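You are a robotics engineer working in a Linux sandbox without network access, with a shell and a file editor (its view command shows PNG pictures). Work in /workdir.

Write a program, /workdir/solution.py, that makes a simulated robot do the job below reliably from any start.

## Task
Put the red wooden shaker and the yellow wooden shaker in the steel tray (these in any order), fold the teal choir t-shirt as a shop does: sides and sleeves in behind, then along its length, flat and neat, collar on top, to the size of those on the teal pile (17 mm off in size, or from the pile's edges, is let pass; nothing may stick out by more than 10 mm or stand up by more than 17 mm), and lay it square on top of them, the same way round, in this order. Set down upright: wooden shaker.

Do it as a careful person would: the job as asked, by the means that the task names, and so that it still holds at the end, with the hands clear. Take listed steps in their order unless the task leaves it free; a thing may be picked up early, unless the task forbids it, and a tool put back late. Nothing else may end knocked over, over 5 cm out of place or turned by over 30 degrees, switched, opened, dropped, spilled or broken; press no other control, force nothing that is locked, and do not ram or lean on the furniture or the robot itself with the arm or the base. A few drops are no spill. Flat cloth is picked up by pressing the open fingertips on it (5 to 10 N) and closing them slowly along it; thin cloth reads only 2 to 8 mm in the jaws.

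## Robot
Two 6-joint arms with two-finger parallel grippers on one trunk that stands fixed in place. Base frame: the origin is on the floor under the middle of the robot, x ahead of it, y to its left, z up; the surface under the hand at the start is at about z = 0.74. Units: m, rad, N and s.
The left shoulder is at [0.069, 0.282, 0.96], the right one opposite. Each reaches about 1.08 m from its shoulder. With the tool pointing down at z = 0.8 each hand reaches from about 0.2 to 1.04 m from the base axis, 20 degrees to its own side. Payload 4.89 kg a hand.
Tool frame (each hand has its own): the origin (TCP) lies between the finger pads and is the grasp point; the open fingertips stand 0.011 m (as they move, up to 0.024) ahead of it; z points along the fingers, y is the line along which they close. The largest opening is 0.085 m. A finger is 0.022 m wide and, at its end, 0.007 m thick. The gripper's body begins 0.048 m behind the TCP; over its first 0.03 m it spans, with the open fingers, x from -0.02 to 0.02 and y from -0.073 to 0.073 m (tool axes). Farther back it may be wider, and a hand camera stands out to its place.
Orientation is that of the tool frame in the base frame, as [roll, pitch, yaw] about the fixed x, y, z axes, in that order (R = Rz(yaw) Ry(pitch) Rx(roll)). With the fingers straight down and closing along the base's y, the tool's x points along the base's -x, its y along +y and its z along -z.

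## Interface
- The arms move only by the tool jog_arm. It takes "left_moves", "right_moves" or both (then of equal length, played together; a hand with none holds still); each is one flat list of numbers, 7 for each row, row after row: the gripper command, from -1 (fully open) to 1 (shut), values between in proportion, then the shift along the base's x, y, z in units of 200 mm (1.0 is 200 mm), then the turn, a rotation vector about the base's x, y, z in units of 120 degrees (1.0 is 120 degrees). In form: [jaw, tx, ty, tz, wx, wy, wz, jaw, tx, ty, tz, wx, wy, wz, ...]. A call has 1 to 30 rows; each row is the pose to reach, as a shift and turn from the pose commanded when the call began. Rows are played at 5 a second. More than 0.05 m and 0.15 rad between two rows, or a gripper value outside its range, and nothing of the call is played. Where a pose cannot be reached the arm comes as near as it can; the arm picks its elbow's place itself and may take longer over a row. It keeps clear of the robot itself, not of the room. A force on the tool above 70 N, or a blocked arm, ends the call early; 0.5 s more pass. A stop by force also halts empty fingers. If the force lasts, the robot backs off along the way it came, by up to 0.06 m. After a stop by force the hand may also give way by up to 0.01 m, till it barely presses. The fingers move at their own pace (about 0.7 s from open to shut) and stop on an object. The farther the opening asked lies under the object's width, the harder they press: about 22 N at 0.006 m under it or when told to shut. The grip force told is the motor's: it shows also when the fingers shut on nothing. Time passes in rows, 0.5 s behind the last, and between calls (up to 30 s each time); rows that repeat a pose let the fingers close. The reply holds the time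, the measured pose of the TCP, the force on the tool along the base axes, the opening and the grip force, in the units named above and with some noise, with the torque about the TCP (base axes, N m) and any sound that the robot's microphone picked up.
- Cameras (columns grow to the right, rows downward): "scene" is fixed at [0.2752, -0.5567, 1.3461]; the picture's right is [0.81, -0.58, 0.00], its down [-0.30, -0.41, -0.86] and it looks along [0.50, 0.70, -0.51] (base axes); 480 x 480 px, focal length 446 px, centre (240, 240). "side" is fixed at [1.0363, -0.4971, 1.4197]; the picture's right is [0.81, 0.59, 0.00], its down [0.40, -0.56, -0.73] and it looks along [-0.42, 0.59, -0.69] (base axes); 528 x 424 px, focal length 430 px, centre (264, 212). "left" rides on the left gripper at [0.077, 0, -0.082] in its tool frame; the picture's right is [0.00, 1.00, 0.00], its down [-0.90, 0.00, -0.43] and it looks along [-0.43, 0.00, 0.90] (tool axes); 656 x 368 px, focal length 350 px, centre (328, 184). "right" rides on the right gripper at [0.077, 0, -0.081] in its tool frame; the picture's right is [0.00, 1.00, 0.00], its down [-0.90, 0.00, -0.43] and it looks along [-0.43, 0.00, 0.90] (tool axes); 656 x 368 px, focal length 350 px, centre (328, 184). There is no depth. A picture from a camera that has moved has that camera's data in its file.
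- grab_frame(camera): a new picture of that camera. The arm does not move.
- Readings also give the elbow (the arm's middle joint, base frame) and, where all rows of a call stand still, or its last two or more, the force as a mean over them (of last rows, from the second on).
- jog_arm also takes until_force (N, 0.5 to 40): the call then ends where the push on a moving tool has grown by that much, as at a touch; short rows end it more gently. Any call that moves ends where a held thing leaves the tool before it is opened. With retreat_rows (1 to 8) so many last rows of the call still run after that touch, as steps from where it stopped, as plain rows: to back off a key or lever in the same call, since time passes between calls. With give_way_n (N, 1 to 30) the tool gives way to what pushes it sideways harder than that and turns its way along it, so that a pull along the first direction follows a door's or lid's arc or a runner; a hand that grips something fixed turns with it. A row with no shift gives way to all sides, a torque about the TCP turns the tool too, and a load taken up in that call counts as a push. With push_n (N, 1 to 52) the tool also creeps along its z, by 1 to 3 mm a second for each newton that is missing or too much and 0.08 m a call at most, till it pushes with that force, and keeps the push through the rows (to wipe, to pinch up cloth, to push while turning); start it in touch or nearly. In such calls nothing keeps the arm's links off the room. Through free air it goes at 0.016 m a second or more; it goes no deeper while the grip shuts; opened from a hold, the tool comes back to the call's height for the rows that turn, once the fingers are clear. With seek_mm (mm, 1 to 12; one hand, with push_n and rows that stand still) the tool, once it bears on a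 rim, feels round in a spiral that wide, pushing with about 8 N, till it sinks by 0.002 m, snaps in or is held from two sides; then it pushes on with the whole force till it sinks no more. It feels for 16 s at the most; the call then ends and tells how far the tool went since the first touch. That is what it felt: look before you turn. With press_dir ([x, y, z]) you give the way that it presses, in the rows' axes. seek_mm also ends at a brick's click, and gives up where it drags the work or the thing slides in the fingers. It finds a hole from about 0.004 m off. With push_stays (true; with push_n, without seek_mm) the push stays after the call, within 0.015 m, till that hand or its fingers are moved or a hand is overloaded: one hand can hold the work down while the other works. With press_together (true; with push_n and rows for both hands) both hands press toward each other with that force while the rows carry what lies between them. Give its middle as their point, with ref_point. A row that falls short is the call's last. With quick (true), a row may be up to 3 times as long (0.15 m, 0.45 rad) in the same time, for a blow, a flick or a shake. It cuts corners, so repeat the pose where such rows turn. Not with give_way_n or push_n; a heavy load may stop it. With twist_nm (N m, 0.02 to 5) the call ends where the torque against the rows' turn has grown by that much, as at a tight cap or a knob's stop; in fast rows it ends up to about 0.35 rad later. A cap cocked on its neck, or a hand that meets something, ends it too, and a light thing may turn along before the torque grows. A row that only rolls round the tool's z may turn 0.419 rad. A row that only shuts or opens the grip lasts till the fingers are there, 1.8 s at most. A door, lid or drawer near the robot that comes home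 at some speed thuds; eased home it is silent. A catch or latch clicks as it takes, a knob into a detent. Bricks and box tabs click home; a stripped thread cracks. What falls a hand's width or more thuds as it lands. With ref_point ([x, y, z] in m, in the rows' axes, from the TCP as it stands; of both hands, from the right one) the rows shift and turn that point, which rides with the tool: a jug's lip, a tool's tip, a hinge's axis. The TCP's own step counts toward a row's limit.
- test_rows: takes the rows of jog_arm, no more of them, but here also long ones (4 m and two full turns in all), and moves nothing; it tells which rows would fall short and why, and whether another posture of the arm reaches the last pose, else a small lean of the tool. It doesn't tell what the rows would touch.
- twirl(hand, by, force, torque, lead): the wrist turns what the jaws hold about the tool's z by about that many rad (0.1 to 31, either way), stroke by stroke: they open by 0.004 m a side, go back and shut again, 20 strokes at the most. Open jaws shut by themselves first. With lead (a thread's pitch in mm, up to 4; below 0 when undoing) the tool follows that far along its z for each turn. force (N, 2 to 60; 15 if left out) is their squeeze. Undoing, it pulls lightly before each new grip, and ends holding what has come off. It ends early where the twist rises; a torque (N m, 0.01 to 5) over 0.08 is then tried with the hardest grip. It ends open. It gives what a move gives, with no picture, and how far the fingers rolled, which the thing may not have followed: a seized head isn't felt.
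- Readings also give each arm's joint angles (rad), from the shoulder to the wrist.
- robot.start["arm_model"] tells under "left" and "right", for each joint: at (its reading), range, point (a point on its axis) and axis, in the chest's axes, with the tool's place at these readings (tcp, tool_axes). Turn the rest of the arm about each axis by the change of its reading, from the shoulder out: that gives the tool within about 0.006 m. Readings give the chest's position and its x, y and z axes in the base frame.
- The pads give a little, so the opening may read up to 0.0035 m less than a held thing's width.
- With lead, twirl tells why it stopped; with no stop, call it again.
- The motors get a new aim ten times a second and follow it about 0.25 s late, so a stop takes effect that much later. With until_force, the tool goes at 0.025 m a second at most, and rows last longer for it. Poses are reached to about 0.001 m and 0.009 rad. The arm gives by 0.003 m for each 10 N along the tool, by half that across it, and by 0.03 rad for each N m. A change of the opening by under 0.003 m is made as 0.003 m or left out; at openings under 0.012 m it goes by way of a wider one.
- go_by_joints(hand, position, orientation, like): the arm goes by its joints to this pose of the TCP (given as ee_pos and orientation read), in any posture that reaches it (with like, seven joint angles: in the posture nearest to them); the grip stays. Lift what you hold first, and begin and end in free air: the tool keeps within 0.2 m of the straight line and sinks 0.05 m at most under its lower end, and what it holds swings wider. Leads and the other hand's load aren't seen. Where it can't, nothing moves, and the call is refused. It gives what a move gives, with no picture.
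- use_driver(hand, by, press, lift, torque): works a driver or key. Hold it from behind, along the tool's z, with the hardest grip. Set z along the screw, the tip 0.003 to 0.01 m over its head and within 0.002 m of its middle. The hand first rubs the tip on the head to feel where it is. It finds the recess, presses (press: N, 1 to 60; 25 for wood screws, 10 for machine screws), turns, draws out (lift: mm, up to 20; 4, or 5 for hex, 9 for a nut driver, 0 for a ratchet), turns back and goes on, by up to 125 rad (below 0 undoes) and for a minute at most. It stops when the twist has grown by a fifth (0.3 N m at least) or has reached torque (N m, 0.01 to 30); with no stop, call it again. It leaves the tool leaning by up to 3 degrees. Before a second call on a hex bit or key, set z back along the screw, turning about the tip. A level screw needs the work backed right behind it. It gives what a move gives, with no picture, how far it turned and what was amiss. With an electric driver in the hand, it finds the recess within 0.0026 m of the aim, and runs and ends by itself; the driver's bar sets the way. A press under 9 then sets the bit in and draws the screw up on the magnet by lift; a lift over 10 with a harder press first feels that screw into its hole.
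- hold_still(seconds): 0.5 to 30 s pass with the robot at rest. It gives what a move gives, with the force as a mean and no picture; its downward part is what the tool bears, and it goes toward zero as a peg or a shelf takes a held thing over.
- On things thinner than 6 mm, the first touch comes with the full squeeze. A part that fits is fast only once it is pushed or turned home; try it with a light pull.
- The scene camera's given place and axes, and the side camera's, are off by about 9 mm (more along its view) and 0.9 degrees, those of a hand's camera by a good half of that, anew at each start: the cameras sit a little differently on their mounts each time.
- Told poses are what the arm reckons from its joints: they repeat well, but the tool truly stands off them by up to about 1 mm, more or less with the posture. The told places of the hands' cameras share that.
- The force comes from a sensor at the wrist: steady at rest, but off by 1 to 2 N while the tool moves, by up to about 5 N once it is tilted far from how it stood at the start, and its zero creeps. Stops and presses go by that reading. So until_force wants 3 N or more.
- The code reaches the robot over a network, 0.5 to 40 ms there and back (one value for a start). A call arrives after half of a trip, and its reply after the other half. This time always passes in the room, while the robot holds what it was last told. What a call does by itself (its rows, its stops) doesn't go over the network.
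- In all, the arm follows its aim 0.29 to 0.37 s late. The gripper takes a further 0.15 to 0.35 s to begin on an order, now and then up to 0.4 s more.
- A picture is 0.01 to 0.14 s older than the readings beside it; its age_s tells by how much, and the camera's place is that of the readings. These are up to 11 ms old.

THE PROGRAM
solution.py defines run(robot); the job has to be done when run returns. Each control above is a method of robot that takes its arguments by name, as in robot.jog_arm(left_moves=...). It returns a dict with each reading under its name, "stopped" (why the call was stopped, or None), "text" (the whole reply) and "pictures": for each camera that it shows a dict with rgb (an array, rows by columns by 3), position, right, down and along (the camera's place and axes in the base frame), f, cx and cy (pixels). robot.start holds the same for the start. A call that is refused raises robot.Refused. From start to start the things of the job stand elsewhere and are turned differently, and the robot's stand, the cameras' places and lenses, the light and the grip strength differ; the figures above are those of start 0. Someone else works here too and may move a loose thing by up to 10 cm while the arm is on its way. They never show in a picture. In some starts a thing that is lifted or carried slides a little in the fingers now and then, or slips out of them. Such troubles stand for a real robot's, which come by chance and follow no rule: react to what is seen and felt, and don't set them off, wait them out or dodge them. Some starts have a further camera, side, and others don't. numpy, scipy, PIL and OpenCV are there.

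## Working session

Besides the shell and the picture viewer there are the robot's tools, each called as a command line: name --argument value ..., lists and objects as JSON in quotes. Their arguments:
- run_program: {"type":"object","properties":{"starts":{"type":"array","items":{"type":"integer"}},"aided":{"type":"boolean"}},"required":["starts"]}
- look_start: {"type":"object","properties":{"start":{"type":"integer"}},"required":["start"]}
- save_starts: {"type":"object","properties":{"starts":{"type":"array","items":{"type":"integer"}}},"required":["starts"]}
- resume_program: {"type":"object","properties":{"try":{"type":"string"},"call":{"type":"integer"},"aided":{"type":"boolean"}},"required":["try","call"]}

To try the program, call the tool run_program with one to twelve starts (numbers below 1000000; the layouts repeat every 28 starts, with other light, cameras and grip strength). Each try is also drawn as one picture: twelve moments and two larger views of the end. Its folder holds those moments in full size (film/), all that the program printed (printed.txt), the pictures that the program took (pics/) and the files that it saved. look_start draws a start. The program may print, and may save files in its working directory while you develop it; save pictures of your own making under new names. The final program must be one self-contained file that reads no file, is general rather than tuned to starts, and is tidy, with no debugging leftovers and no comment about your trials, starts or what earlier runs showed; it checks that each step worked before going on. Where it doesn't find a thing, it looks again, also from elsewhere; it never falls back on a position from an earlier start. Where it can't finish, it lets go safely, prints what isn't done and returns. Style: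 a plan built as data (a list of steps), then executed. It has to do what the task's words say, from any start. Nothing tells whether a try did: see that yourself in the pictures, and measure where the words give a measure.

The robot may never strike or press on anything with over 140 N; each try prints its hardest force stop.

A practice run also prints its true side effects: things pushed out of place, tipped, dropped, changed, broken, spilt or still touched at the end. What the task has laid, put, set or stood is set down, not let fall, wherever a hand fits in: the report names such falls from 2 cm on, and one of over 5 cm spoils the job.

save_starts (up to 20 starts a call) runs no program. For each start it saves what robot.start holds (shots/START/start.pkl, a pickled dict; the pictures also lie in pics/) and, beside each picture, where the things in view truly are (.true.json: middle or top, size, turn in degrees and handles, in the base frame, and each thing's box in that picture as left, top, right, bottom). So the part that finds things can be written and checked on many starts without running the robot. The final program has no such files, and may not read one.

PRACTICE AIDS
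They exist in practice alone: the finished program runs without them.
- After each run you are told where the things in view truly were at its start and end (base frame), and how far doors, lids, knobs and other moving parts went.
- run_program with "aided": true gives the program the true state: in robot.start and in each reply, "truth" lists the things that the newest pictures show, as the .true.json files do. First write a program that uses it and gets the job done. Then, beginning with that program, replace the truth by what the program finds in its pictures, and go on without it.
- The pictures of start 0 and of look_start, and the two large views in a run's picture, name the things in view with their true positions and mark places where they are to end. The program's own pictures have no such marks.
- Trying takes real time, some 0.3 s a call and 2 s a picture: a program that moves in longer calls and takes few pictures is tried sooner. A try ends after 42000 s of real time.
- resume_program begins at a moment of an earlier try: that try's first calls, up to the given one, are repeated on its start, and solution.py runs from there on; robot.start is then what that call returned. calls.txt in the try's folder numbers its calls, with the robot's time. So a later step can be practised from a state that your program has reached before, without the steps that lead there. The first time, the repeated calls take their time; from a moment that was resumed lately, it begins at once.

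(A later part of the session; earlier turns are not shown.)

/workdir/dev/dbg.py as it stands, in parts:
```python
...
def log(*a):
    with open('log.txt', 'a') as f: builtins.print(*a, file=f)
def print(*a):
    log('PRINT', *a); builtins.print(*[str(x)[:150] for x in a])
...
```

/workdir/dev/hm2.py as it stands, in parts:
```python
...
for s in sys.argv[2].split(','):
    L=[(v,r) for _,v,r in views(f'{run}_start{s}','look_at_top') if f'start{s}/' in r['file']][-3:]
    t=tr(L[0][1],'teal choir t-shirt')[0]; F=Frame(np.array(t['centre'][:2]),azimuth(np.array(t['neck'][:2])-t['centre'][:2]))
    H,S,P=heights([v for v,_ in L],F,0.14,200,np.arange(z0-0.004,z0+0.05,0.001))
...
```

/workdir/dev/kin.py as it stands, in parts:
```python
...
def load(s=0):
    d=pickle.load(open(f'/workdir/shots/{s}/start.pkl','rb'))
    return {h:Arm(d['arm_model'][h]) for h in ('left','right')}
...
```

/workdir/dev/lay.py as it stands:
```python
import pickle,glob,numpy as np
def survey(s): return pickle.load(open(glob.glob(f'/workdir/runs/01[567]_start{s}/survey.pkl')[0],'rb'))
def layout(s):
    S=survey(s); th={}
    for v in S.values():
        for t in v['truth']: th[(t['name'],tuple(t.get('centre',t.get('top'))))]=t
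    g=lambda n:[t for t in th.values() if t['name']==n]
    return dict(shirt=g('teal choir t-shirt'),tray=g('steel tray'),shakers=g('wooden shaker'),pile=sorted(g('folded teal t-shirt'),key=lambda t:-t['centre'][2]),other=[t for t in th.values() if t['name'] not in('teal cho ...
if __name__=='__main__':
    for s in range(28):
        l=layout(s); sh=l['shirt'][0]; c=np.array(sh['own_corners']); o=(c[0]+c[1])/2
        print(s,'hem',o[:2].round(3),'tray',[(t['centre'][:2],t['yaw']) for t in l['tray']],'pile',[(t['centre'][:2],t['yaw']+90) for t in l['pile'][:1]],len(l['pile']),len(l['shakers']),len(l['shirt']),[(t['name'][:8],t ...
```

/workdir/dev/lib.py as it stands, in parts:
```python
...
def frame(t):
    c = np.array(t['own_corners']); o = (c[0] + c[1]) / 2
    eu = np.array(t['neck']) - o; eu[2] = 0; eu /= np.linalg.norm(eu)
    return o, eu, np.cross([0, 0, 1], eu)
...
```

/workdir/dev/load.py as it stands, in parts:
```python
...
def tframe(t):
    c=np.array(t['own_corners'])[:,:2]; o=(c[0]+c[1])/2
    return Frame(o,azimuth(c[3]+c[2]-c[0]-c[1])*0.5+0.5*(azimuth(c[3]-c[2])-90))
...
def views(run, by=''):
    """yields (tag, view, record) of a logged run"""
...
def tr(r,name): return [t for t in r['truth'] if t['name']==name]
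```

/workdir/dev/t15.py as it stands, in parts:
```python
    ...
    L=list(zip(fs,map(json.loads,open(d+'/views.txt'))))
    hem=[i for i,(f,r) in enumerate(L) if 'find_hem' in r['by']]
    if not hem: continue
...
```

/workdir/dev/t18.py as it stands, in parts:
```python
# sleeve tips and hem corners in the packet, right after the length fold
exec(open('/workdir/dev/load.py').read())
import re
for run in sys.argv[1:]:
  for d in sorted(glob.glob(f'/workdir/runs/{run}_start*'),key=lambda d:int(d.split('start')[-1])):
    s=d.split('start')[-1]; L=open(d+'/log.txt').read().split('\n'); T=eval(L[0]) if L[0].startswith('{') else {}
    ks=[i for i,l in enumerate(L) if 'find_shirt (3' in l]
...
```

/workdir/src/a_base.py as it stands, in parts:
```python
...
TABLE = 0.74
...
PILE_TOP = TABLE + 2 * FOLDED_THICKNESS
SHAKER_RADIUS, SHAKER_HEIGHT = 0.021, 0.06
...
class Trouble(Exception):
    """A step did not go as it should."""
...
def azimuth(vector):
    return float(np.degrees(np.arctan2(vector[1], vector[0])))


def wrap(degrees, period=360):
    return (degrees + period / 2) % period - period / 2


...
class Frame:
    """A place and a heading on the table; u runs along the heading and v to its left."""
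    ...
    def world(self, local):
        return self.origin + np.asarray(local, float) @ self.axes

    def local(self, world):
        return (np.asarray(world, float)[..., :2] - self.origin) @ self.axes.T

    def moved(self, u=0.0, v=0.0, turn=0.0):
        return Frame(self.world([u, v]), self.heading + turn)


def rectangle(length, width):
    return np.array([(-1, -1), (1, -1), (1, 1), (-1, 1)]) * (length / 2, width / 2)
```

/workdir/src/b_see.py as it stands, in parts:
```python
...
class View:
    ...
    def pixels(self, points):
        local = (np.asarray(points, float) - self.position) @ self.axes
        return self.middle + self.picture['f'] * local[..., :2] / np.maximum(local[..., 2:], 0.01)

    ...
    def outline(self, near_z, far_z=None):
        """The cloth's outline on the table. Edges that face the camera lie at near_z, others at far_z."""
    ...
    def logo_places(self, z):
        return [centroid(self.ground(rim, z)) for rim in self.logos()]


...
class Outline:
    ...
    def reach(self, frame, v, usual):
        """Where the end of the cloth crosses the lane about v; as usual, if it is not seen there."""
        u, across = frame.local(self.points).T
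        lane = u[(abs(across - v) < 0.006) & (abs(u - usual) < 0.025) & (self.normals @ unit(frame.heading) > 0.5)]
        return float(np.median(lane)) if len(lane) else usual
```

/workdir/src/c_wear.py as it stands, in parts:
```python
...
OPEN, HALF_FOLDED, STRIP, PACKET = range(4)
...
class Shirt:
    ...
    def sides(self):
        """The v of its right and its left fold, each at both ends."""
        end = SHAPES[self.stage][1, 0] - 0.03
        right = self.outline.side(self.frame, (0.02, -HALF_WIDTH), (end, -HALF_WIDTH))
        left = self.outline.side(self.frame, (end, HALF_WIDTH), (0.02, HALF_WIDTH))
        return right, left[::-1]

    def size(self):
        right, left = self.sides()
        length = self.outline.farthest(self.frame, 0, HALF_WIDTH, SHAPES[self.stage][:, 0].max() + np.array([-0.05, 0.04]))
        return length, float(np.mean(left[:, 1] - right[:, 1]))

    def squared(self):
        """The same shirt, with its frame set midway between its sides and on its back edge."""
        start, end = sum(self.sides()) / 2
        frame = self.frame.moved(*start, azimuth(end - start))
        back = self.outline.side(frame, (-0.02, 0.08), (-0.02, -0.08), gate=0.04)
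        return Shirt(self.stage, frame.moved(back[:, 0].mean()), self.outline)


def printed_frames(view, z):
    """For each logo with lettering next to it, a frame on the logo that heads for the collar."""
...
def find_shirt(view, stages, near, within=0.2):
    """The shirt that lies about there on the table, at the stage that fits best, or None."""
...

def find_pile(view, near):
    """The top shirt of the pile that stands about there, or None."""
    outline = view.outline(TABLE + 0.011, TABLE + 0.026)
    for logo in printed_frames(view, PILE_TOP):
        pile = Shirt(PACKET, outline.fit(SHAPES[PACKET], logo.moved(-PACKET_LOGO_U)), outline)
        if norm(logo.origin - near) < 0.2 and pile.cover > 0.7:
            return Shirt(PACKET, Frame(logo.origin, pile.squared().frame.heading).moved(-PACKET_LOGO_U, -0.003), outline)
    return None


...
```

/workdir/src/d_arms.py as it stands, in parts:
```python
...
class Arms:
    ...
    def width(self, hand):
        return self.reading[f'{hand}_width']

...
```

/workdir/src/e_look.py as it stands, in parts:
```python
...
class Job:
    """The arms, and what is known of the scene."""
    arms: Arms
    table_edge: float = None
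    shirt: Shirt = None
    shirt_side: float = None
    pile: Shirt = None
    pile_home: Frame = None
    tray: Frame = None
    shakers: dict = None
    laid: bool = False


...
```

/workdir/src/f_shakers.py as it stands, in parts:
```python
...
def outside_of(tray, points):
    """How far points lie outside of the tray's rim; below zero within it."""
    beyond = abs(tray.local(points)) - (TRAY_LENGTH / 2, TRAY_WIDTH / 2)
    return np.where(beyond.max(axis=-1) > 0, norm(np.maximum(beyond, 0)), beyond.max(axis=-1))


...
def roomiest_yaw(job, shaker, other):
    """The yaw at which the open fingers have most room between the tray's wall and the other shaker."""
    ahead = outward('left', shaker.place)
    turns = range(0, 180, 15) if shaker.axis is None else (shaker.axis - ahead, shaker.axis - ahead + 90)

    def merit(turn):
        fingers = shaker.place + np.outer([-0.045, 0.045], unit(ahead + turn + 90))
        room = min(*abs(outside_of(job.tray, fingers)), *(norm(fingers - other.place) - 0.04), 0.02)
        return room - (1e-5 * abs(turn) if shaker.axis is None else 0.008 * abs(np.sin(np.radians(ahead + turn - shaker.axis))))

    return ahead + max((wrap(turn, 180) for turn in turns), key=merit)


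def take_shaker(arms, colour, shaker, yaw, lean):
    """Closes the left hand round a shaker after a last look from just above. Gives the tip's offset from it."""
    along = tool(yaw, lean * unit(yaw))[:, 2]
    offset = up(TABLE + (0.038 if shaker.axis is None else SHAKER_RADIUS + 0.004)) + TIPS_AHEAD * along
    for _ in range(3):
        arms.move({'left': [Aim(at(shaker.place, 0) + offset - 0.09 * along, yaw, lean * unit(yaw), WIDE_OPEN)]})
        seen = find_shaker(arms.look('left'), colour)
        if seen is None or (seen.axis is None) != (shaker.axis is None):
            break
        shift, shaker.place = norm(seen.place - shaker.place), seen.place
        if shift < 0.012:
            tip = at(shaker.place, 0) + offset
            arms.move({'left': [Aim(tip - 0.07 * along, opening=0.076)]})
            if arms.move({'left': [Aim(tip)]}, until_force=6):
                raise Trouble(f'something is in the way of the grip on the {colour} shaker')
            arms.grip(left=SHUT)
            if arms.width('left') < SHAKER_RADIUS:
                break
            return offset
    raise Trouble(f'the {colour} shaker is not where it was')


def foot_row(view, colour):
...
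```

View /workdir/dev/m.png

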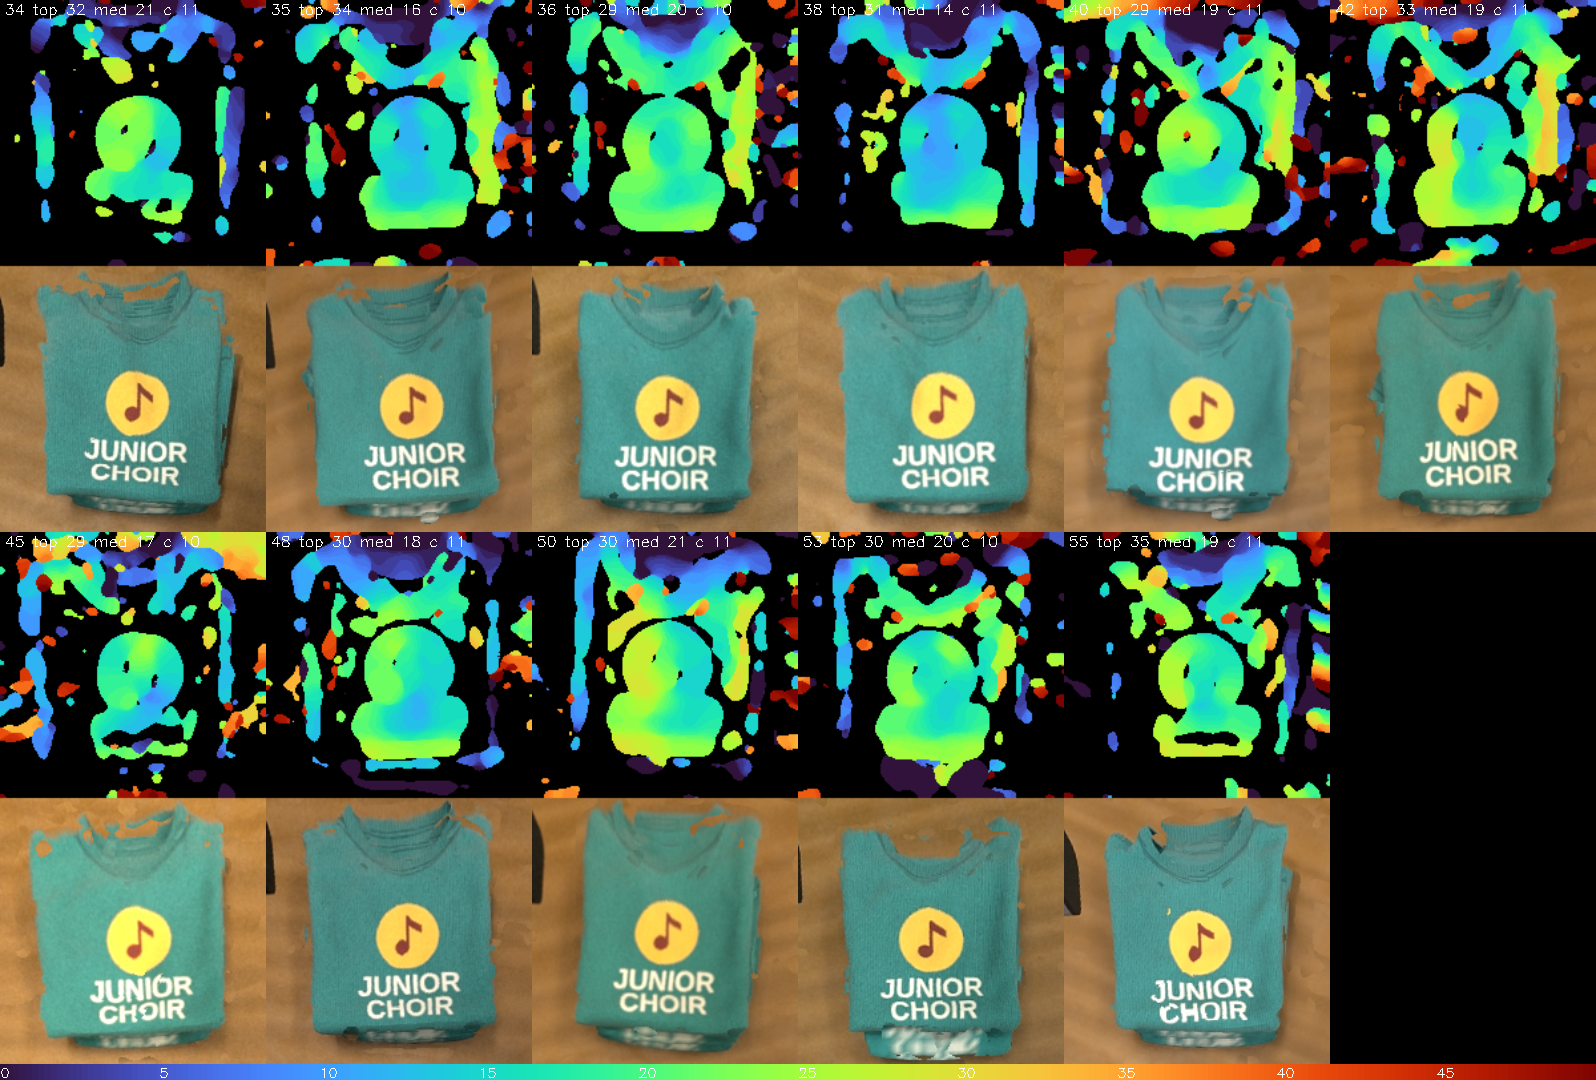

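```bash
cd /workdir && cat > dev/t19.py <<'E'
# shoulders of the strip just before the length fold, with the pinch places
exec(open('/workdir/dev/load.py').read())
import re
run=sys.argv[1]; ims=[]; N=400
for d in sorted(glob.glob(f'/workdir/runs/{run}_start*'),key=lambda d:int(d.split('start')[-1])):
    s=d.split('start')[-1]
    L=[(v,r) for _,v,r in views(f'{run}_start{s}') if f'start{s}/' in r['file']]
    hem=[i for i,(v,r) in enumerate(L) if 'find_hem' in r['by']]
    if not hem: continue
    v,r=L[hem[0]-1]; t=tr(r,'teal choir t-shirt')[0]
    S=find_shirt(v,[STRIP],np.array(t['centre'][:2])); F=S.frame
    h=.15; res=2*h/N; V,U=np.meshgrid(h-res*np.arange(N),.33+h-res*np.arange(N)); P=F.world(np.stack([U,V],-1))
    im=cv2.remap(v.picture['rgb'],v.pixels(np.dstack([P,np.full((N,N),.748)])).astype('f4'),None,cv2.INTER_CUBIC)[...,::-1].copy()
    im=cv2.convertScaleAbs(im,alpha=135/np.median(im[...,1][im[...,1]>0]))
    px=lambda p:(int((h-p[1])/res),int((.33+h-p[0])/res))
    for q in F.local(S.outline.points): cv2.circle(im,px(q),1,(255,255,255),-1)
    W=[l for l in open(d+'/log.txt') if 'fold_length/pinch' in l]
    for lane in (-.078,.078):
        u=S.outline.reach(F,lane,.427)-.02
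        for k in (-1,1): cv2.rectangle(im,px((u+.011,lane+k*.021)),px((u-.011,lane+k*.028)),(0,0,255),1)
    n=F.local(t['neck']); cv2.circle(im,px(n),3,(0,255,255),-1)
    for c in F.local(t['own_corners']): cv2.circle(im,px(c),3,(255,0,255),-1)
    ws=re.findall(r'w=([\d.]+)',W[-1]) if W else ''
    cv2.putText(im,f"{s} top {1000*(t['top_z']-.74):.0f} neck {1000*n[0]:.0f} {1000*n[1]:.0f} {ws}",(4,14),0,0.45,(0,255,255)); ims.append(im)
    print(s,'neck',(1000*n).round(),'sides',[(1000*x[:,1]).round() for x in S.sides()],'corners',(1000*F.local(t['own_corners'])).round().tolist(),ws)
while len(ims)%4: ims.append(np.zeros_like(ims[0]))
cv2.imwrite('/workdir/dev/m.png',np.vstack([np.hstack(ims[i:i+4]) for i in range(0,len(ims),4)]))
E
python dev/t19.py 028
```

```text
34 neck [432.  -6.] sides [array([-95., -90.]), array([95., 90.])] corners [[4.0, -40.0], [5.0, 23.0], [344.0, -70.0], [348.0, 32.0]] ['0.0035', '0.0059']
35 neck [431.  -2.] sides [array([-95., -94.]), array([95., 94.])] corners [[7.0, -39.0], [7.0, 22.0], [351.0, -63.0], [340.0, 43.0]] ['0.004', '0.0061']
36 neck [430.  -6.] sides [array([-90., -90.]), array([90., 90.])] corners [[4.0, -32.0], [5.0, 17.0], [348.0, -68.0], [339.0, 43.0]] ['0.0036', '0.0036']
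38 neck [427.  -3.] sides [array([-94., -95.]), array([94., 94.])] corners [[-1.0, -52.0], [9.0, 16.0], [355.0, -60.0], [340.0, 17.0]] ['0.003', '0.0065']
40 neck [428.  -9.] sides [array([-96., -96.]), array([96., 96.])] corners [[1.0, -41.0], [6.0, 29.0], [343.0, -55.0], [340.0, 41.0]] ['0.0035', '0.0045']
42 neck [425.  -4.] sides [array([-91., -91.]), array([92., 90.])] corners [[3.0, -38.0], [-0.0, 27.0], [337.0, -67.0], [337.0, 38.0]] ['0.0032', '0.0044']
45 neck [431.   2.] sides [array([-95., -94.]), array([95., 94.])] corners [[4.0, -38.0], [7.0, 22.0], [350.0, -62.0], [325.0, 7.0]] ['0.0036', '0.0068']
48 neck [430.  -2.] sides [array([-96., -93.]), array([95., 94.])] corners [[5.0, -37.0], [4.0, 24.0], [348.0, -61.0], [337.0, 34.0]] ['0.0037', '0.0044']
50 neck [432.  -6.] sides [array([-93., -89.]), array([93., 89.])] corners [[4.0, -31.0], [7.0, 21.0], [347.0, -68.0], [341.0, 45.0]] ['0.003', '0.0046']
53 neck [429.  -6.] sides [array([-92., -92.]), array([92., 92.])] corners [[2.0, -37.0], [5.0, 17.0], [350.0, -62.0], [347.0, 40.0]] ['0.0039', '0.0048']
55 neck [430. -11.] sides [array([-88., -87.]), array([88., 88.])] corners [[-5.0, -51.0], [13.0, 6.0], [364.0, -67.0], [345.0, 32.0]] ['0.0041']
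```

View /workdir/dev/m.png

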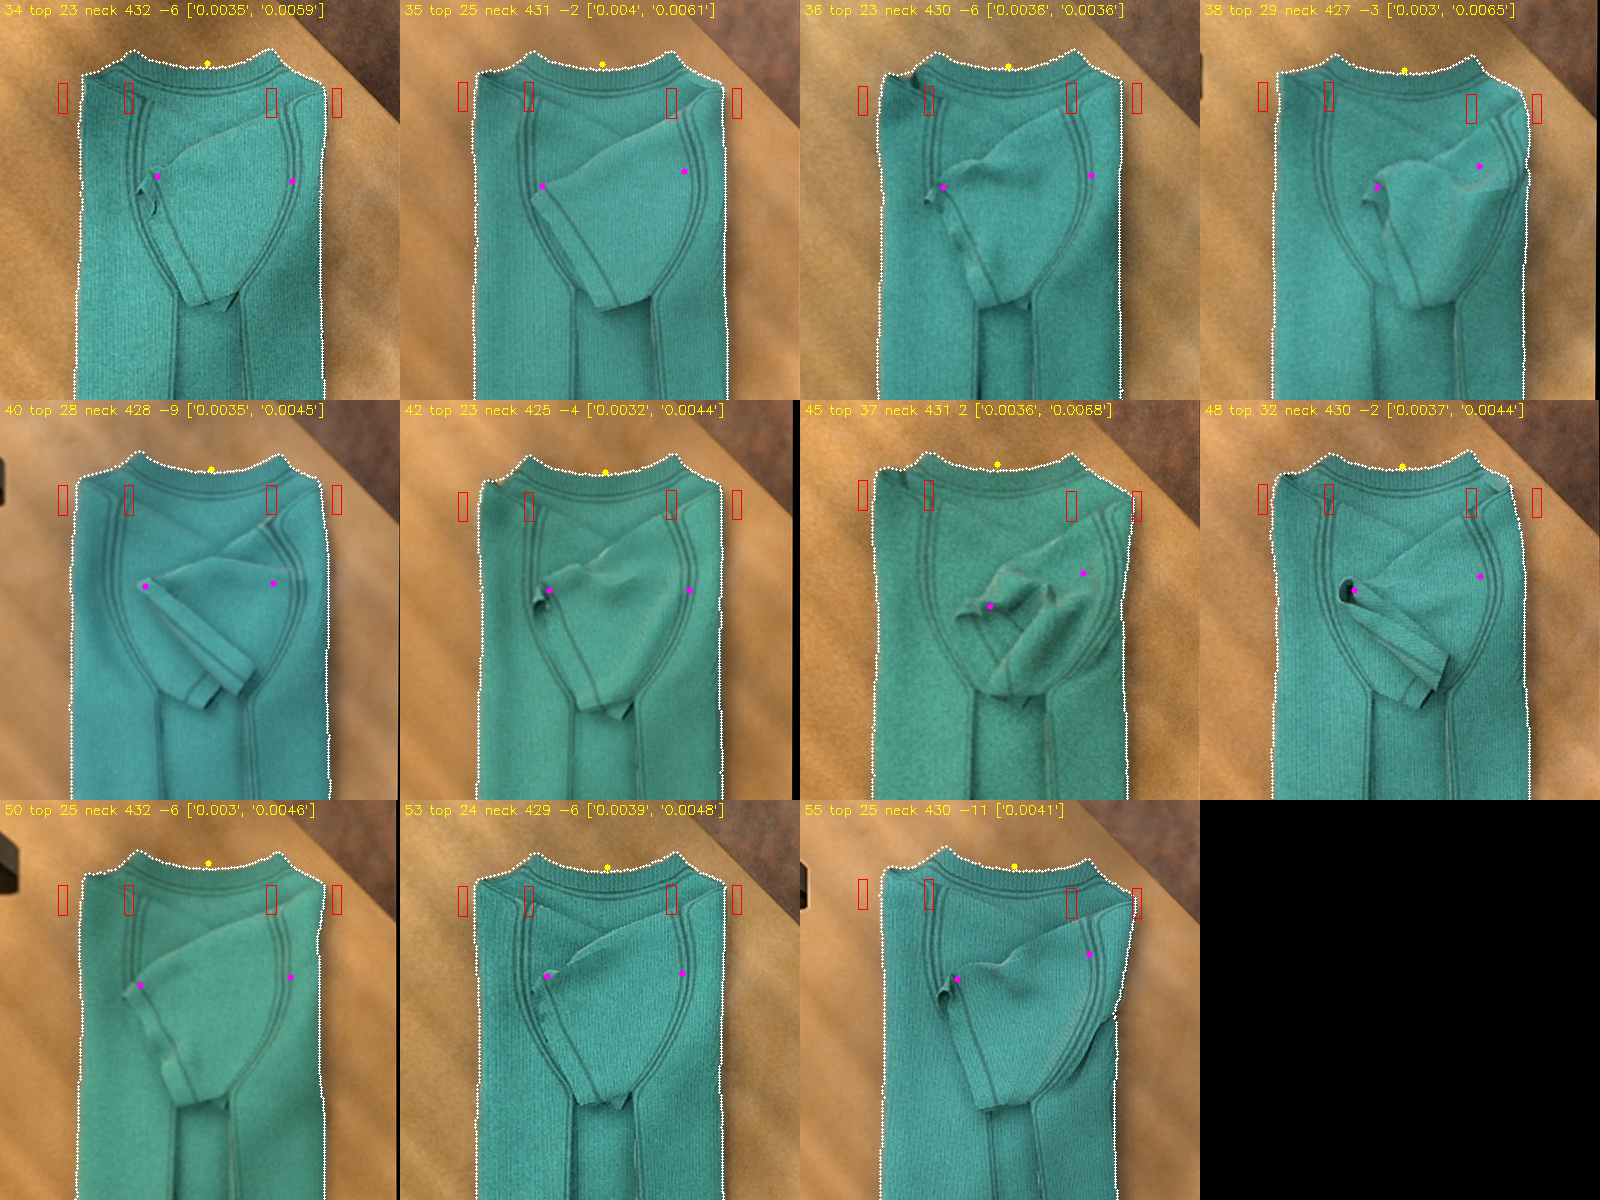

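```bash
cd /workdir && cat > dev/t20.py <<'E'
# neck against the hands in mid-fold, and the skew afterwards
exec(open('/workdir/dev/load.py').read())
import re
ims=[]
for run in sys.argv[1].split(','):
  for d in sorted(glob.glob(f'/workdir/runs/{run}_start*'),key=lambda d:int(d.split('start')[-1])):
    s=d.split('start')[-1]
    A=[(v,r) for _,v,r in views(f'{run}_start{s}') if f'start{s}/' in r['file']]
    hem=[i for i,(v,r) in enumerate(A) if 'find_hem' in r['by']]
    if len(hem)<2: continue
    L=[A[i] for i in hem[:2]]
    tips={r['hand']:np.array(r['pose'][0])+.024*np.array(r['pose'][1])[:,2] for v,r in L}
    a=tips['right']-tips['left']; F=Frame((tips['left']+tips['right'])[:2]/2,azimuth(a)-90).moved(-.1)
    t=tr(L[1][1],'teal choir t-shirt')[0]; t2=tr(A[hem[1]+1][1],'teal choir t-shirt')[0]
    f=lambda p:(1000*F.local(p)).round().astype(int).tolist()
    logo=[f(x) for v,r in L for x in v.logo_places(.79)]
    print(run,s,'mid: neck',f(t['neck']),t['neck'][2],'hem',f(t['own_corners'][:2]),'slv2',f(t['own_corners'][3]),t['own_corners'][3][2],'| after: neck',f(t2['neck']),'hem',f(t2['own_corners'][:2]),'slv2',f(t2['own_corners'][3]),'corners',sorted(f(t2['corners'])),logo)
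    if s in sys.argv[2].split(','): ims.append(np.hstack([cv2.convertScaleAbs(v.picture['rgb'][...,::-1],alpha=1.3) for v,r in L]))
cv2.imwrite('/workdir/dev/m.png',np.vstack(ims))
E
python dev/t20.py 028 34,50,45,48
```

```text
028 34 mid: neck [119, 0] 0.839 hem [[16, -30], [17, 31]] slv2 [68, -34] 0.762 | after: neck [-54, -27] hem [[-2, -31], [-1, 24]] slv2 [37, -48] corners [[-61, 64], [-30, -117], [157, 107], [177, -75]] []
028 35 mid: neck [113, 2] 0.869 hem [[21, -39], [21, 24]] slv2 [51, -103] 0.78 | after: neck [-32, -6] hem [[14, -37], [16, 16]] slv2 [29, -98] corners [[-24, -86], [-24, 83], [178, -101], [191, 87]] [[364, 288]]
028 36 mid: neck [113, -9] 0.851 hem [[14, -26], [16, 23]] slv2 [78, 42] 0.79 | after: neck [-33, -2] hem [[4, -22], [2, 24]] slv2 [29, 52] corners [[-47, 83], [-29, -78], [164, 107], [184, -74]] []
028 38 mid: neck [119, 5] 0.867 hem [[10, -43], [19, 25]] slv2 [57, -71] 0.788 | after: neck [-38, -1] hem [[7, -43], [20, 21]] slv2 [32, -59] corners [[-42, 92], [-18, -89], [181, 106], [183, -81]] [[390, 296]]
028 40 mid: neck [115, -6] 0.843 hem [[10, -33], [16, 40]] slv2 [106, -20] 0.745 | after: neck [-34, 6] hem [[-3, -28], [4, 33]] slv2 [87, -17] corners [[-36, 93], [-27, -71], [171, 110], [175, -86]] []
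028 42 mid: neck [116, -2] 0.868 hem [[17, -23], [16, 43]] slv2 [73, -87] 0.768 | after: neck [-34, 5] hem [[15, -21], [12, 39]] slv2 [69, -93] corners [[-44, 91], [-28, -65], [178, 100], [181, -79]] []
028 45 mid: neck [113, 3] 0.842 hem [[22, -27], [22, 34]] slv2 [71, 0] 0.765 | after: neck [-28, 15] hem [[9, -22], [11, 31]] slv2 [53, 14] corners [[-42, 98], [-17, -80], [181, 109], [188, -79]] []
028 48 mid: neck [110, 3] 0.874 hem [[20, -27], [19, 35]] slv2 [57, -29] 0.779 | after: neck [-33, 17] hem [[16, -22], [11, 31]] slv2 [32, -3] corners [[-39, 106], [-27, -73], [169, 118], [187, -75]] [[373, 197]]
028 50 mid: neck [113, -7] 0.841 hem [[15, -23], [19, 30]] slv2 [108, -67] 0.754 | after: neck [-40, -21] hem [[11, -22], [17, 23]] slv2 [88, -64] corners [[-49, 77], [-30, -81], [177, 95], [185, -89]] []
028 53 mid: neck [118, -3] 0.87 hem [[15, -40], [16, 14]] slv2 [77, 33] 0.822 | after: neck [-42, -9] hem [[1, -38], [8, 10]] slv2 [25, 25] corners [[-38, 81], [-35, -94], [174, -107], [177, 79]] [[397, 215]]
028 55 mid: neck [113, -5] 0.876 hem [[11, -46], [26, 6]] slv2 [51, -44] 0.786 | after: neck [-29, -6] hem [[6, -43], [20, 6]] slv2 [27, -35] corners [[-30, 88], [-19, -89], [181, 89], [188, -90]] [[392, 308]]
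```

View /workdir/dev/m.png

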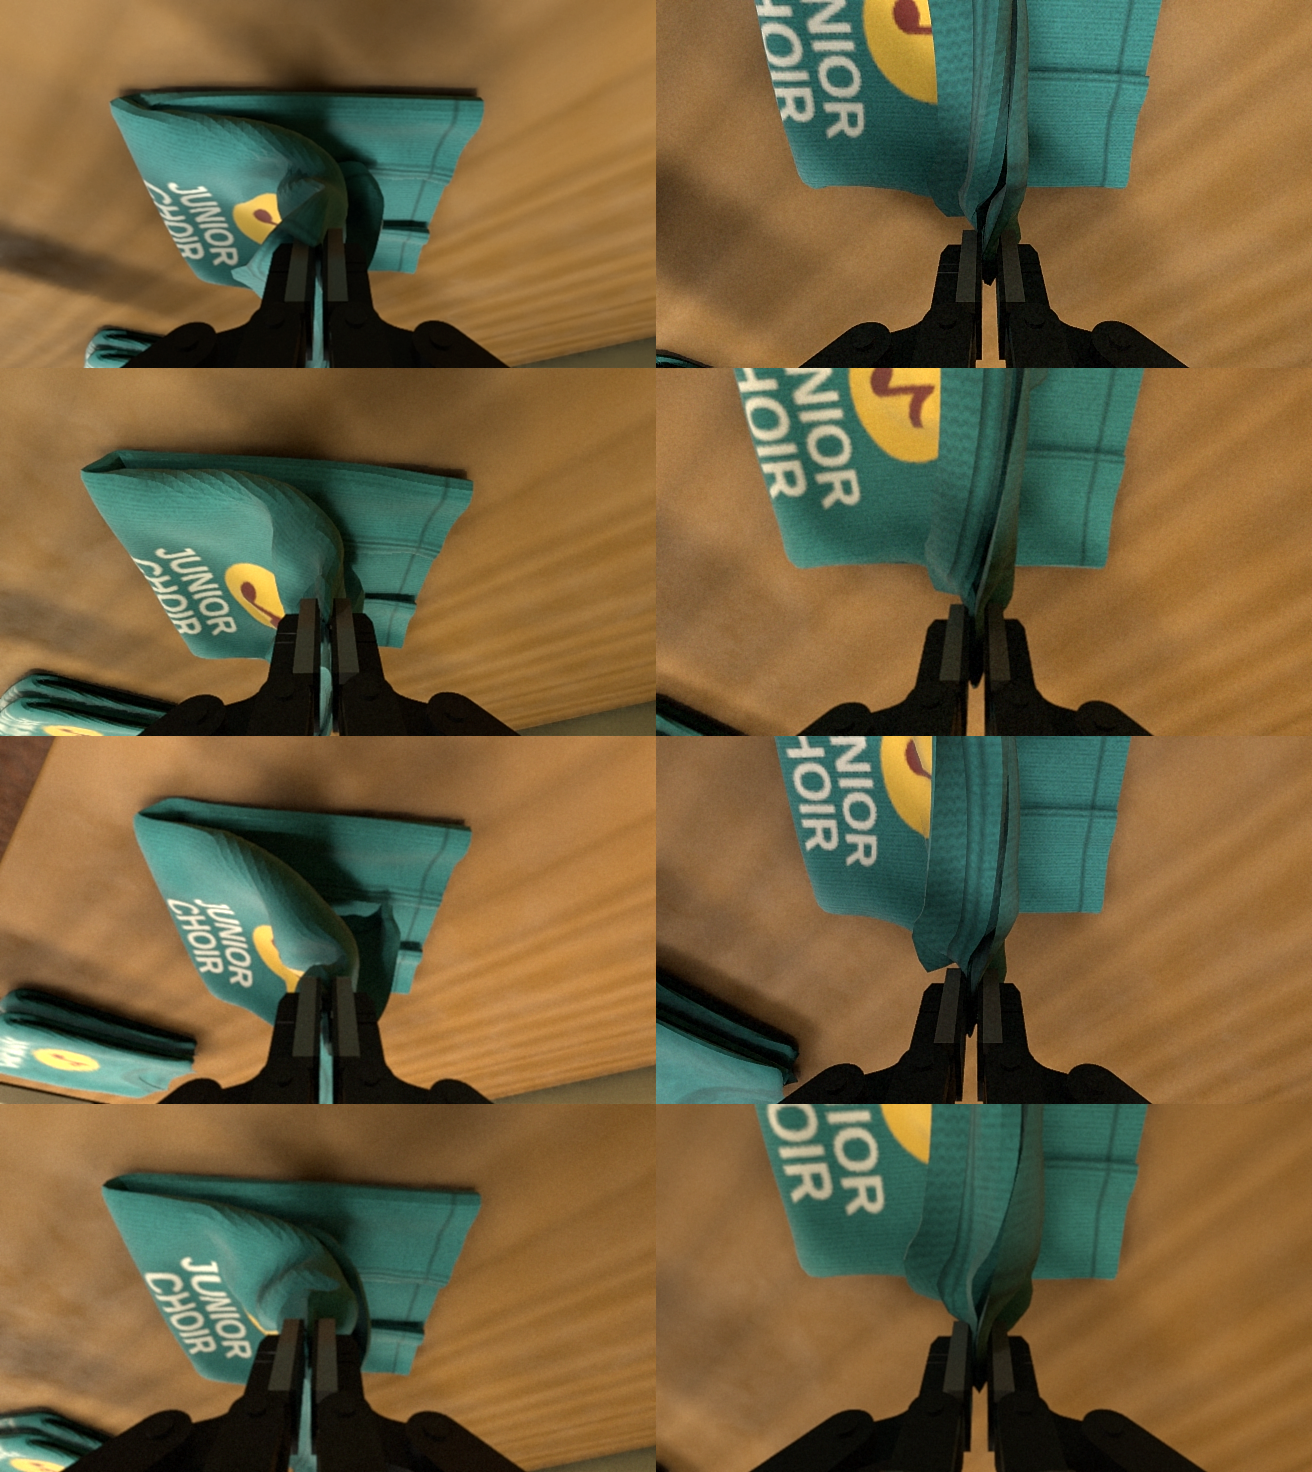

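```bash
cd /workdir && for f in runs/02[0-8]_start*/log.txt; do if grep -q "PRINT put the shakers" $f; then echo "== $f"; grep -n "PRINT put the shakers" $f | cut -c1-140 | head -4; n=$(grep -n "PRINT put the shakers" $f | head -1 | cut -d: -f1); sed -n "$((n-1))p" $f | cut -c1-110; tail -n +$n $f | grep -m1 "T wooden"; tail -n +$n $f | grep -m1 "find_tray"; fi; done; ls -d runs/02[0-8]_start* | wc -l
```

```text
== runs/020_start2/log.txt
56:PRINT put the shakers in the tray: stopped in row 14 (left hand): the held thing left the tool; the commanded pose is now the measured on
102:PRINT put the shakers in the tray: the tray or a shaker was not found
163:PRINT put the shakers in the tray: the tray or a shaker was not found
190:PRINT put the shakers in the tray: the tray or a shaker was not found
[33] move_shaker/carry t=57.1 real=107 l: [0.914 0.258 0.799] y=-21 l=3 w=0.0111 F=[0.2, -0.2, 0.6] stopped in
     T wooden shake [0.904, 0.173, 0.77] -161.0 0
      find_tray [] -> Frame(origin=array([0.937 , 0.3199]), heading=np.float64(70.78666602625455))
== runs/021_start12/log.txt
72:PRINT put the shakers in the tray: the red shaker is not where it was
85:PRINT put the shakers in the tray: the red shaker is not where it was
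98:PRINT put the shakers in the tray: the red shaker is not where it was
111:PRINT put the shakers in the tray: the red shaker is not where it was
      find_shaker ['red'] -> None
      find_tray [] -> Frame(origin=array([0.8816, 0.2154]), heading=np.float64(-64.80053238654784))
== runs/021_start14/log.txt
96:PRINT put the shakers in the tray: the yellow shaker is not where it was
129:PRINT put the shakers in the tray: the yellow shaker is not where it was
163:PRINT put the shakers in the tray: the yellow shaker is not where it was
195:PRINT put the shakers in the tray: the yellow shaker is not where it was
      find_shaker ['yellow'] -> None
     T wooden shake [0.696, 0.305, 0.806] -45.0 90
      find_tray [] -> Frame(origin=array([0.9131, 0.1776]), heading=np.float64(-64.71621638463398))
== runs/021_start16/log.txt
113:PRINT put the shakers in the tray: the red shaker was put back
143:PRINT put the shakers in the tray: the red shaker was put back
176:PRINT put the shakers in the tray: the red shaker was put back
203:PRINT put the shakers in the tray: the red shaker was put back
[68] move_shaker/release_shaker t=108.1 real=189 l: [0.841 0.217 0.822] y=-53 l=0 w=0.0557 F=[-0.3, 0.4, -0.4]
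     T wooden shake [0.837, 0.217, 0.765] 37.0 90
      find_tray [] -> Frame(origin=array([0.8505, 0.1846]), heading=np.float64(76.93198050813729))
== runs/021_start2/log.txt
96:PRINT put the shakers in the tray: the yellow shaker is not where it was
130:PRINT put the shakers in the tray: the yellow shaker is not where it was
163:PRINT put the shakers in the tray: the yellow shaker is not where it was
196:PRINT put the shakers in the tray: the yellow shaker is not where it was
      find_shaker ['yellow'] -> None
     T wooden shake [0.698, 0.339, 0.76] -44.0 90
      find_tray [] -> Frame(origin=array([0.8825, 0.2097]), heading=np.float64(76.25453401944307))
== runs/021_start27/log.txt
120:PRINT put the shakers in the tray: the yellow shaker is not where it was
      find_shaker ['yellow'] -> Shaker(place=array([0.9201, 0.0874]), axis=None, misfit=0.0017046105986677415)
      find_tray [] -> Frame(origin=array([0.8829, 0.0792]), heading=np.float64(55.35958647719818))
== runs/021_start4/log.txt
79:PRINT put the shakers in the tray: the red shaker is not where it was
114:PRINT put the shakers in the tray: the red shaker is not where it was
150:PRINT put the shakers in the tray: the red shaker is not where it was
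183:PRINT put the shakers in the tray: the red shaker is not where it was
      find_shaker ['red'] -> None
     T wooden shake [0.865, 0.23, 0.764] -122.0 90
      find_tray [] -> Frame(origin=array([0.8566, 0.1882]), heading=np.float64(76.12275009677089))
== runs/021_start6/log.txt
93:PRINT put the shakers in the tray: the yellow shaker is not where it was
127:PRINT put the shakers in the tray: the yellow shaker is not where it was
161:PRINT put the shakers in the tray: the yellow shaker is not where it was
195:PRINT put the shakers in the tray: the yellow shaker is not where it was
      find_shaker ['yellow'] -> None
     T wooden shake [0.696, 0.326, 0.76] -45.0 90
      find_tray [] -> Frame(origin=array([0.8616, 0.1951]), heading=np.float64(-76.18352153346422))
== runs/022_start4/log.txt
62:PRINT put the shakers in the tray: the yellow shaker was put back
[38] move_shaker/release_shaker t=68.5 real=112 l: [0.715 0.258 0.835] y=-14 l=0 w=0.0552 F=[0.0, 0.2, -0.4] 
     T wooden shake [0.845, 0.158, 0.765] -103.0 90
      find_tray [] -> Frame(origin=array([0.8584, 0.1892]), heading=np.float64(76.53304558805502))
== runs/025_start0/log.txt
67:PRINT put the shakers in the tray: the yellow shaker was put back
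[46] move_shaker/release_shaker t=61.8 real=139 l: [0.629 0.137 0.875] y=-18 l=0 w=0.0547 F=[0.4, -0.7, -0.1] 
     T wooden shake [0.629, 0.136, 0.77] -92.0 0
      find_tray [] -> Frame(origin=array([0.823 , 0.1255]), heading=np.float64(-78.09477001830925))
== runs/025_start1/log.txt
35:PRINT put the shakers in the tray: stopped in row 6 (left hand): the held thing left the tool; the commanded pose is now the measured one
[21] put_shaker_in_tray/move_shaker t=35.1 real=72 l: [0.774 0.206 0.799] y=-29 l=0 w=0.0308 F=[-0.7, 0.6, 0.0
     T wooden shake [0.754, 0.208, 0.77] -42.0 0
      find_tray [] -> Frame(origin=array([0.8799, 0.1801]), heading=np.float64(61.40526761743794))
== runs/025_start3/log.txt
53:PRINT put the shakers in the tray: the red shaker is not where it was
[37] move_shaker/take_shaker t=54.9 real=124 l: [0.714 0.067 0.754] y=-29 l=0 w=0.0 F=[-0.3, -0.2, 0.6] 
     T wooden shake [0.734, 0.151, 0.77] -14.0 0
      find_tray [] -> Frame(origin=array([0.8614, 0.0791]), heading=np.float64(89.38919085967376))
== runs/028_start34/log.txt
32:PRINT put the shakers in the tray: the yellow shaker is not where it was
[19] move_shaker/take_shaker t=29.8 real=50 l: [0.699 0.198 0.754] y=-19 l=0 w=0.0 F=[0.1, -0.1, -0.3] 
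     T wooden shake [0.713, 0.284, 0.77] -49.0 0
      find_tray [] -> Frame(origin=array([0.8622, 0.1946]), heading=np.float64(-75.3844372004171))
== runs/028_start40/log.txt
33:PRINT put the shakers in the tray: the yellow shaker is not where it was
[19] move_shaker/take_shaker t=29.6 real=44 l: [0.745 0.194 0.754] y=-18 l=0 w=0.0 F=[-0.1, -0.5, 0.3] 
     T wooden shake [0.787, 0.156, 0.77] -93.0 0
      find_tray [] -> Frame(origin=array([0.8831, 0.2169]), heading=np.float64(-64.45103459414679))
== runs/028_start45/log.txt
55:PRINT put the shakers in the tray: stopped in row 9 (left hand): the held thing left the tool; the commanded pose is now the measured one
[37] put_shaker_in_tray/move_shaker t=57.3 real=92 l: [0.804 0.167 0.798] y=18 l=0 w=0.0043 F=[-0.9, -0.1, -0.
     T wooden shake [0.742, 0.161, 0.77] -77.0 0
      find_tray [] -> Frame(origin=array([0.9237, 0.1589]), heading=np.float64(-69.37694452812678))
== runs/028_start54/log.txt
38:PRINT put the shakers in the tray: stopped in row 8 (left hand): the held thing left the tool; the commanded pose is now the measured one
87:PRINT put the shakers in the tray: something is in the way of the grip on the red shaker
120:PRINT put the shakers in the tray: the left hand cannot reach [1.11 0.22 0.75]
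123:PRINT put the shakers in the tray: the tray or a shaker was not found
[23] put_shaker_in_tray/move_shaker t=34.0 real=53 l: [0.841 0.08  0.802] y=-30 l=11 w=0.0 F=[-0.1, -0.3, 1.2]
     T wooden shake [0.853, 0.093, 0.77] 83.0 0
      find_tray [] -> Frame(origin=array([0.9399, 0.1564]), heading=np.float64(59.44567338421061))
72
```

```bash
cd /workdir && grep -h "take_shaker" runs/02[1-8]_start*/log.txt | grep -o "w=0\.0[2-6][0-9]*" | sort | uniq -c; grep -h "pinch" runs/028_start*/log.txt | grep -v approach | sed -E 's/^\[[0-9]+\] ([a-z_]+)\/pinch.*real=[0-9]+ /\1 /; s/\[[^]]*\]//g; s/y=-?[0-9]+ l=[0-9]+//g; s/F=//g' | sort | awk '{$1=$1};1' | tr '\n' ';'
```

```text
      1 w=0.0401
     20 w=0.0403
     21 w=0.0405
      3 w=0.0407
      6 w=0.0408
      4 w=0.0409
      4 w=0.041
     10 w=0.0411
      3 w=0.0412
      5 w=0.0413
      3 w=0.0414
      4 w=0.0415
     18 w=0.0416
     12 w=0.0417
      1 w=0.0418
      1 w=0.0419
     25 w=0.042
      9 w=0.0421
      6 w=0.0422
      1 w=0.0445
      1 w=0.0455
      1 w=0.06
      1 w=0.0603
fold_first_side l: w=0.003;fold_first_side l: w=0.0032;fold_first_side l: w=0.0032;fold_first_side l: w=0.0033;fold_first_side l: w=0.0034;fold_first_side l: w=0.0036;fold_first_side l: w=0.0036;fold_first_side l: w=0.0038;fold_first_side l: w=0.004;fold_first_side l: w=0.004;fold_first_side l: w=0.0078;fold_first_side r: w=0.0032;fold_first_side r: w=0.0034;fold_first_side r: w=0.0036;fold_first_side r: w=0.0036;fold_first_side r: w=0.0037;fold_first_side r: w=0.0039;fold_first_side r: w=0.004;fold_first_side r: w=0.0041;fold_first_side r: w=0.0042;fold_first_side r: w=0.0056;fold_first_side r: w=0.0086;fold_length l: w=0.0019 r: w=0.0067;fold_length l: w=0.003 r: w=0.0046;fold_length l: w=0.003 r: w=0.0065;fold_length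 l: w=0.0032 r: w=0.0044;fold_length l: w=0.0035 r: w=0.0045;fold_length l: w=0.0035 r: w=0.0059;fold_length l: w=0.0036 r: w=0.0036;fold_length l: w=0.0036 r: w=0.0068;fold_length l: w=0.0037 r: w=0.0044;fold_length l: w=0.0039 r: w=0.0048;fold_length l: w=0.004 r: w=0.0061;fold_length l: w=0.0041;fold_length l: w=0.0422;fold_second_side l: w=0.003 r: w=0.003;fold_second_side l: w=0.0031 r: w=0.0028;fold_second_side l: w=0.0032 r: w=0.0027;fold_second_side l: w=0.0032 r: w=0.0048;fold_second_side l: w=0.0049 r: w=0.0019;fold_second_side l: w=0.0075 r: w=0.0033;fold_second_side l: w=0.0077 r: w=0.0046;fold_second_side l: w=0.008 r: w=0.0073;fold_second_side l: w=0.0081 r: w=0.003;fold_second_side l: w=0.0081 r: w=0.0037;fold_second_side l: w=0.0083 r: w=0.0022;lay_on_pile l: w=0.0069 r: w=0.0075;lay_on_pile l: w=0.007 r: w=0.0078;lay_on_pile l: w=0.0076 r: w=0.008;lay_on_pile l: w=0.0076 r: w=0.0087;lay_on_pile l: w=0.0076 r: w=0.0097;lay_on_pile l: w=0.0077 r: w=0.0084;lay_on_pile l: w=0.0079 r: w=0.0094;lay_on_pile l: w=0.008 r: w=0.008;lay_on_pile l: w=0.0081 r: w=0.0087;lay_on_pile l: w=0.0083 r: w=0.0077;lay_on_pile l: w=0.0111 r: w=0.0089;
```

```bash
cd /workdir && cp -r src src_bak3 && python - <<'E'
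import re
def sub(f,a,b):
    s=open(f).read(); assert s.count(a)==1,(f,a,s.count(a)); open(f,'w').write(s.replace(a,b))
f='src/f_shakers.py'
sub(f,'''    turns = range(0, 180, 15) if shaker.axis is None else (shaker.axis - ahead, shaker.axis - ahead + 90)
''','''    turns = range(0, 180, 15) if shaker.axis is None else (shaker.axis - ahead, shaker.axis - ahead + 90)
    side = np.sign(outside_of(job.tray, shaker.place))
''')
sub(f,'''min(*abs(outside_of(job.tray, fingers)), *''','''min(*(side * outside_of(job.tray, fingers)), *''')
sub(f,'''            if arms.width('left') < SHAKER_RADIUS:
                break
            return offset
''','''            if arms.width('left') < SHAKER_RADIUS:
                break
            if not any(-0.004 < arms.width('left') - size < 0.0015 for size in (2 * SHAKER_RADIUS, SHAKER_HEIGHT)):
                raise Trouble(f'the fingers hold more than the {colour} shaker')
            return offset
''')

f='src/c_wear.py'
sub(f,'''def find_pile(view, near):
    """The top shirt of the pile that stands about there, or None."""
    outline = view.outline(TABLE + 0.011, TABLE + 0.026)
    for logo in printed_frames(view, PILE_TOP):
''','''def find_pile(view, near, top=PILE_TOP):
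    """The top shirt of the pile that stands about there, or None."""
    outline = view.outline(TABLE + 0.011, top - 0.016)
    for logo in printed_frames(view, top):
''')
f='src/e_look.py'
sub(f,'''    laid: bool = False
''','''    laid: bool = False
''')
E
cat > dev/t21.py <<'E'
# the stack as the program would see it, against the truth
exec(open('/workdir/dev/load.py').read())
run=sys.argv[1]
for d in sorted(glob.glob(f'/workdir/runs/{run}_start*'),key=lambda d:int(d.split('start')[-1])):
    s=d.split('start')[-1]
    L=[(v,r) for _,v,r in views(f'{run}_start{s}','look_at_top') if f'start{s}/' in r['file']]
    for v,r in L[:2]:
        t=tr(r,'teal choir t-shirt')[0]; P=sorted(tr(r,'folded teal t-shirt'),key=lambda t:-t['centre'][2]); F=Frame(np.array(P[0]['centre'][:2]),P[0]['yaw']+90).moved(-.1145)
        S=find_pile(v,F.world([.11,0]),PILE_TOP+.019)
        if S is None: print(s,None); continue
        Q=S.squared()
        print(s,'logo frame',(1000*F.local(S.frame.origin)).round(),round(wrap(S.frame.heading-F.heading),1),'squared',(1000*F.local(Q.frame.origin)).round(),'cover %.2f'%S.cover,'size',(1000*np.array(Q.size())).round(), 'beside',find_shirt(v,[PACKET],F.world([.4,0]),.12))
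E
python dev/t21.py 028
```

```text
34 logo frame [21. -2.] 0.7 squared [0. 1.] cover 0.70 size [240. 197.] beside None
34 logo frame [22. -4.] 1.6 squared [ 2. -1.] cover 0.70 size [240. 199.] beside None
35 logo frame [11. -4.] -2.6 squared [-3.  9.] cover 0.63 size [236. 200.] beside None
35 logo frame [11. -5.] -2.1 squared [-3.  8.] cover 0.66 size [236. 199.] beside None
36 logo frame [13. -1.] -0.5 squared [-3.  3.] cover 0.76 size [236. 189.] beside None
36 logo frame [12. -1.] -0.5 squared [-2.  3.] cover 0.83 size [233. 188.] beside None
38 logo frame [12. -7.] -0.4 squared [-2.  6.] cover 0.73 size [238. 200.] beside None
38 logo frame [11. -8.] -0.6 squared [-2.  5.] cover 0.68 size [235. 200.] beside None
40 logo frame [10. -2.] 0.2 squared [-1.  4.] cover 0.83 size [236. 201.] beside None
40 logo frame [ 8. -3.] 0.2 squared [-1.  3.] cover 0.91 size [235. 200.] beside None
42 logo frame [17.  0.] -0.7 squared [-4.  2.] cover 0.85 size [242. 192.] beside None
42 logo frame [19. -0.] -0.4 squared [-1.  2.] cover 0.83 size [240. 192.] beside None
45 logo frame [13. -8.] 0.9 squared [-2.  3.] cover 0.62 size [235. 201.] beside None
45 logo frame [13. -6.] 0.2 squared [-1.  5.] cover 0.66 size [235. 201.] beside None
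48 logo frame [21. -6.] 1.5 squared [6. 4.] cover 0.56 size [236. 199.] beside None
48 logo frame [21. -7.] 1.6 squared [6. 3.] cover 0.59 size [235. 198.] beside None
50 logo frame [30.  5.] -1.0 squared [2. 3.] cover 0.73 size [245. 189.] beside None
50 logo frame [29.  5.] -1.1 squared [3. 4.] cover 0.72 size [243. 190.] beside None
53 logo frame [42. -0.] -0.2 squared [10.  2.] cover 0.65 size [243. 189.] beside None
53 logo frame [42. -0.] -0.3 squared [10.  2.] cover 0.65 size [243. 189.] beside None
55 logo frame [13. -2.] 0.9 squared [-1.  1.] cover 0.85 size [235. 188.] beside None
55 logo frame [13. -2.] 0.7 squared [0. 2.] cover 0.88 size [235. 189.] beside None
```

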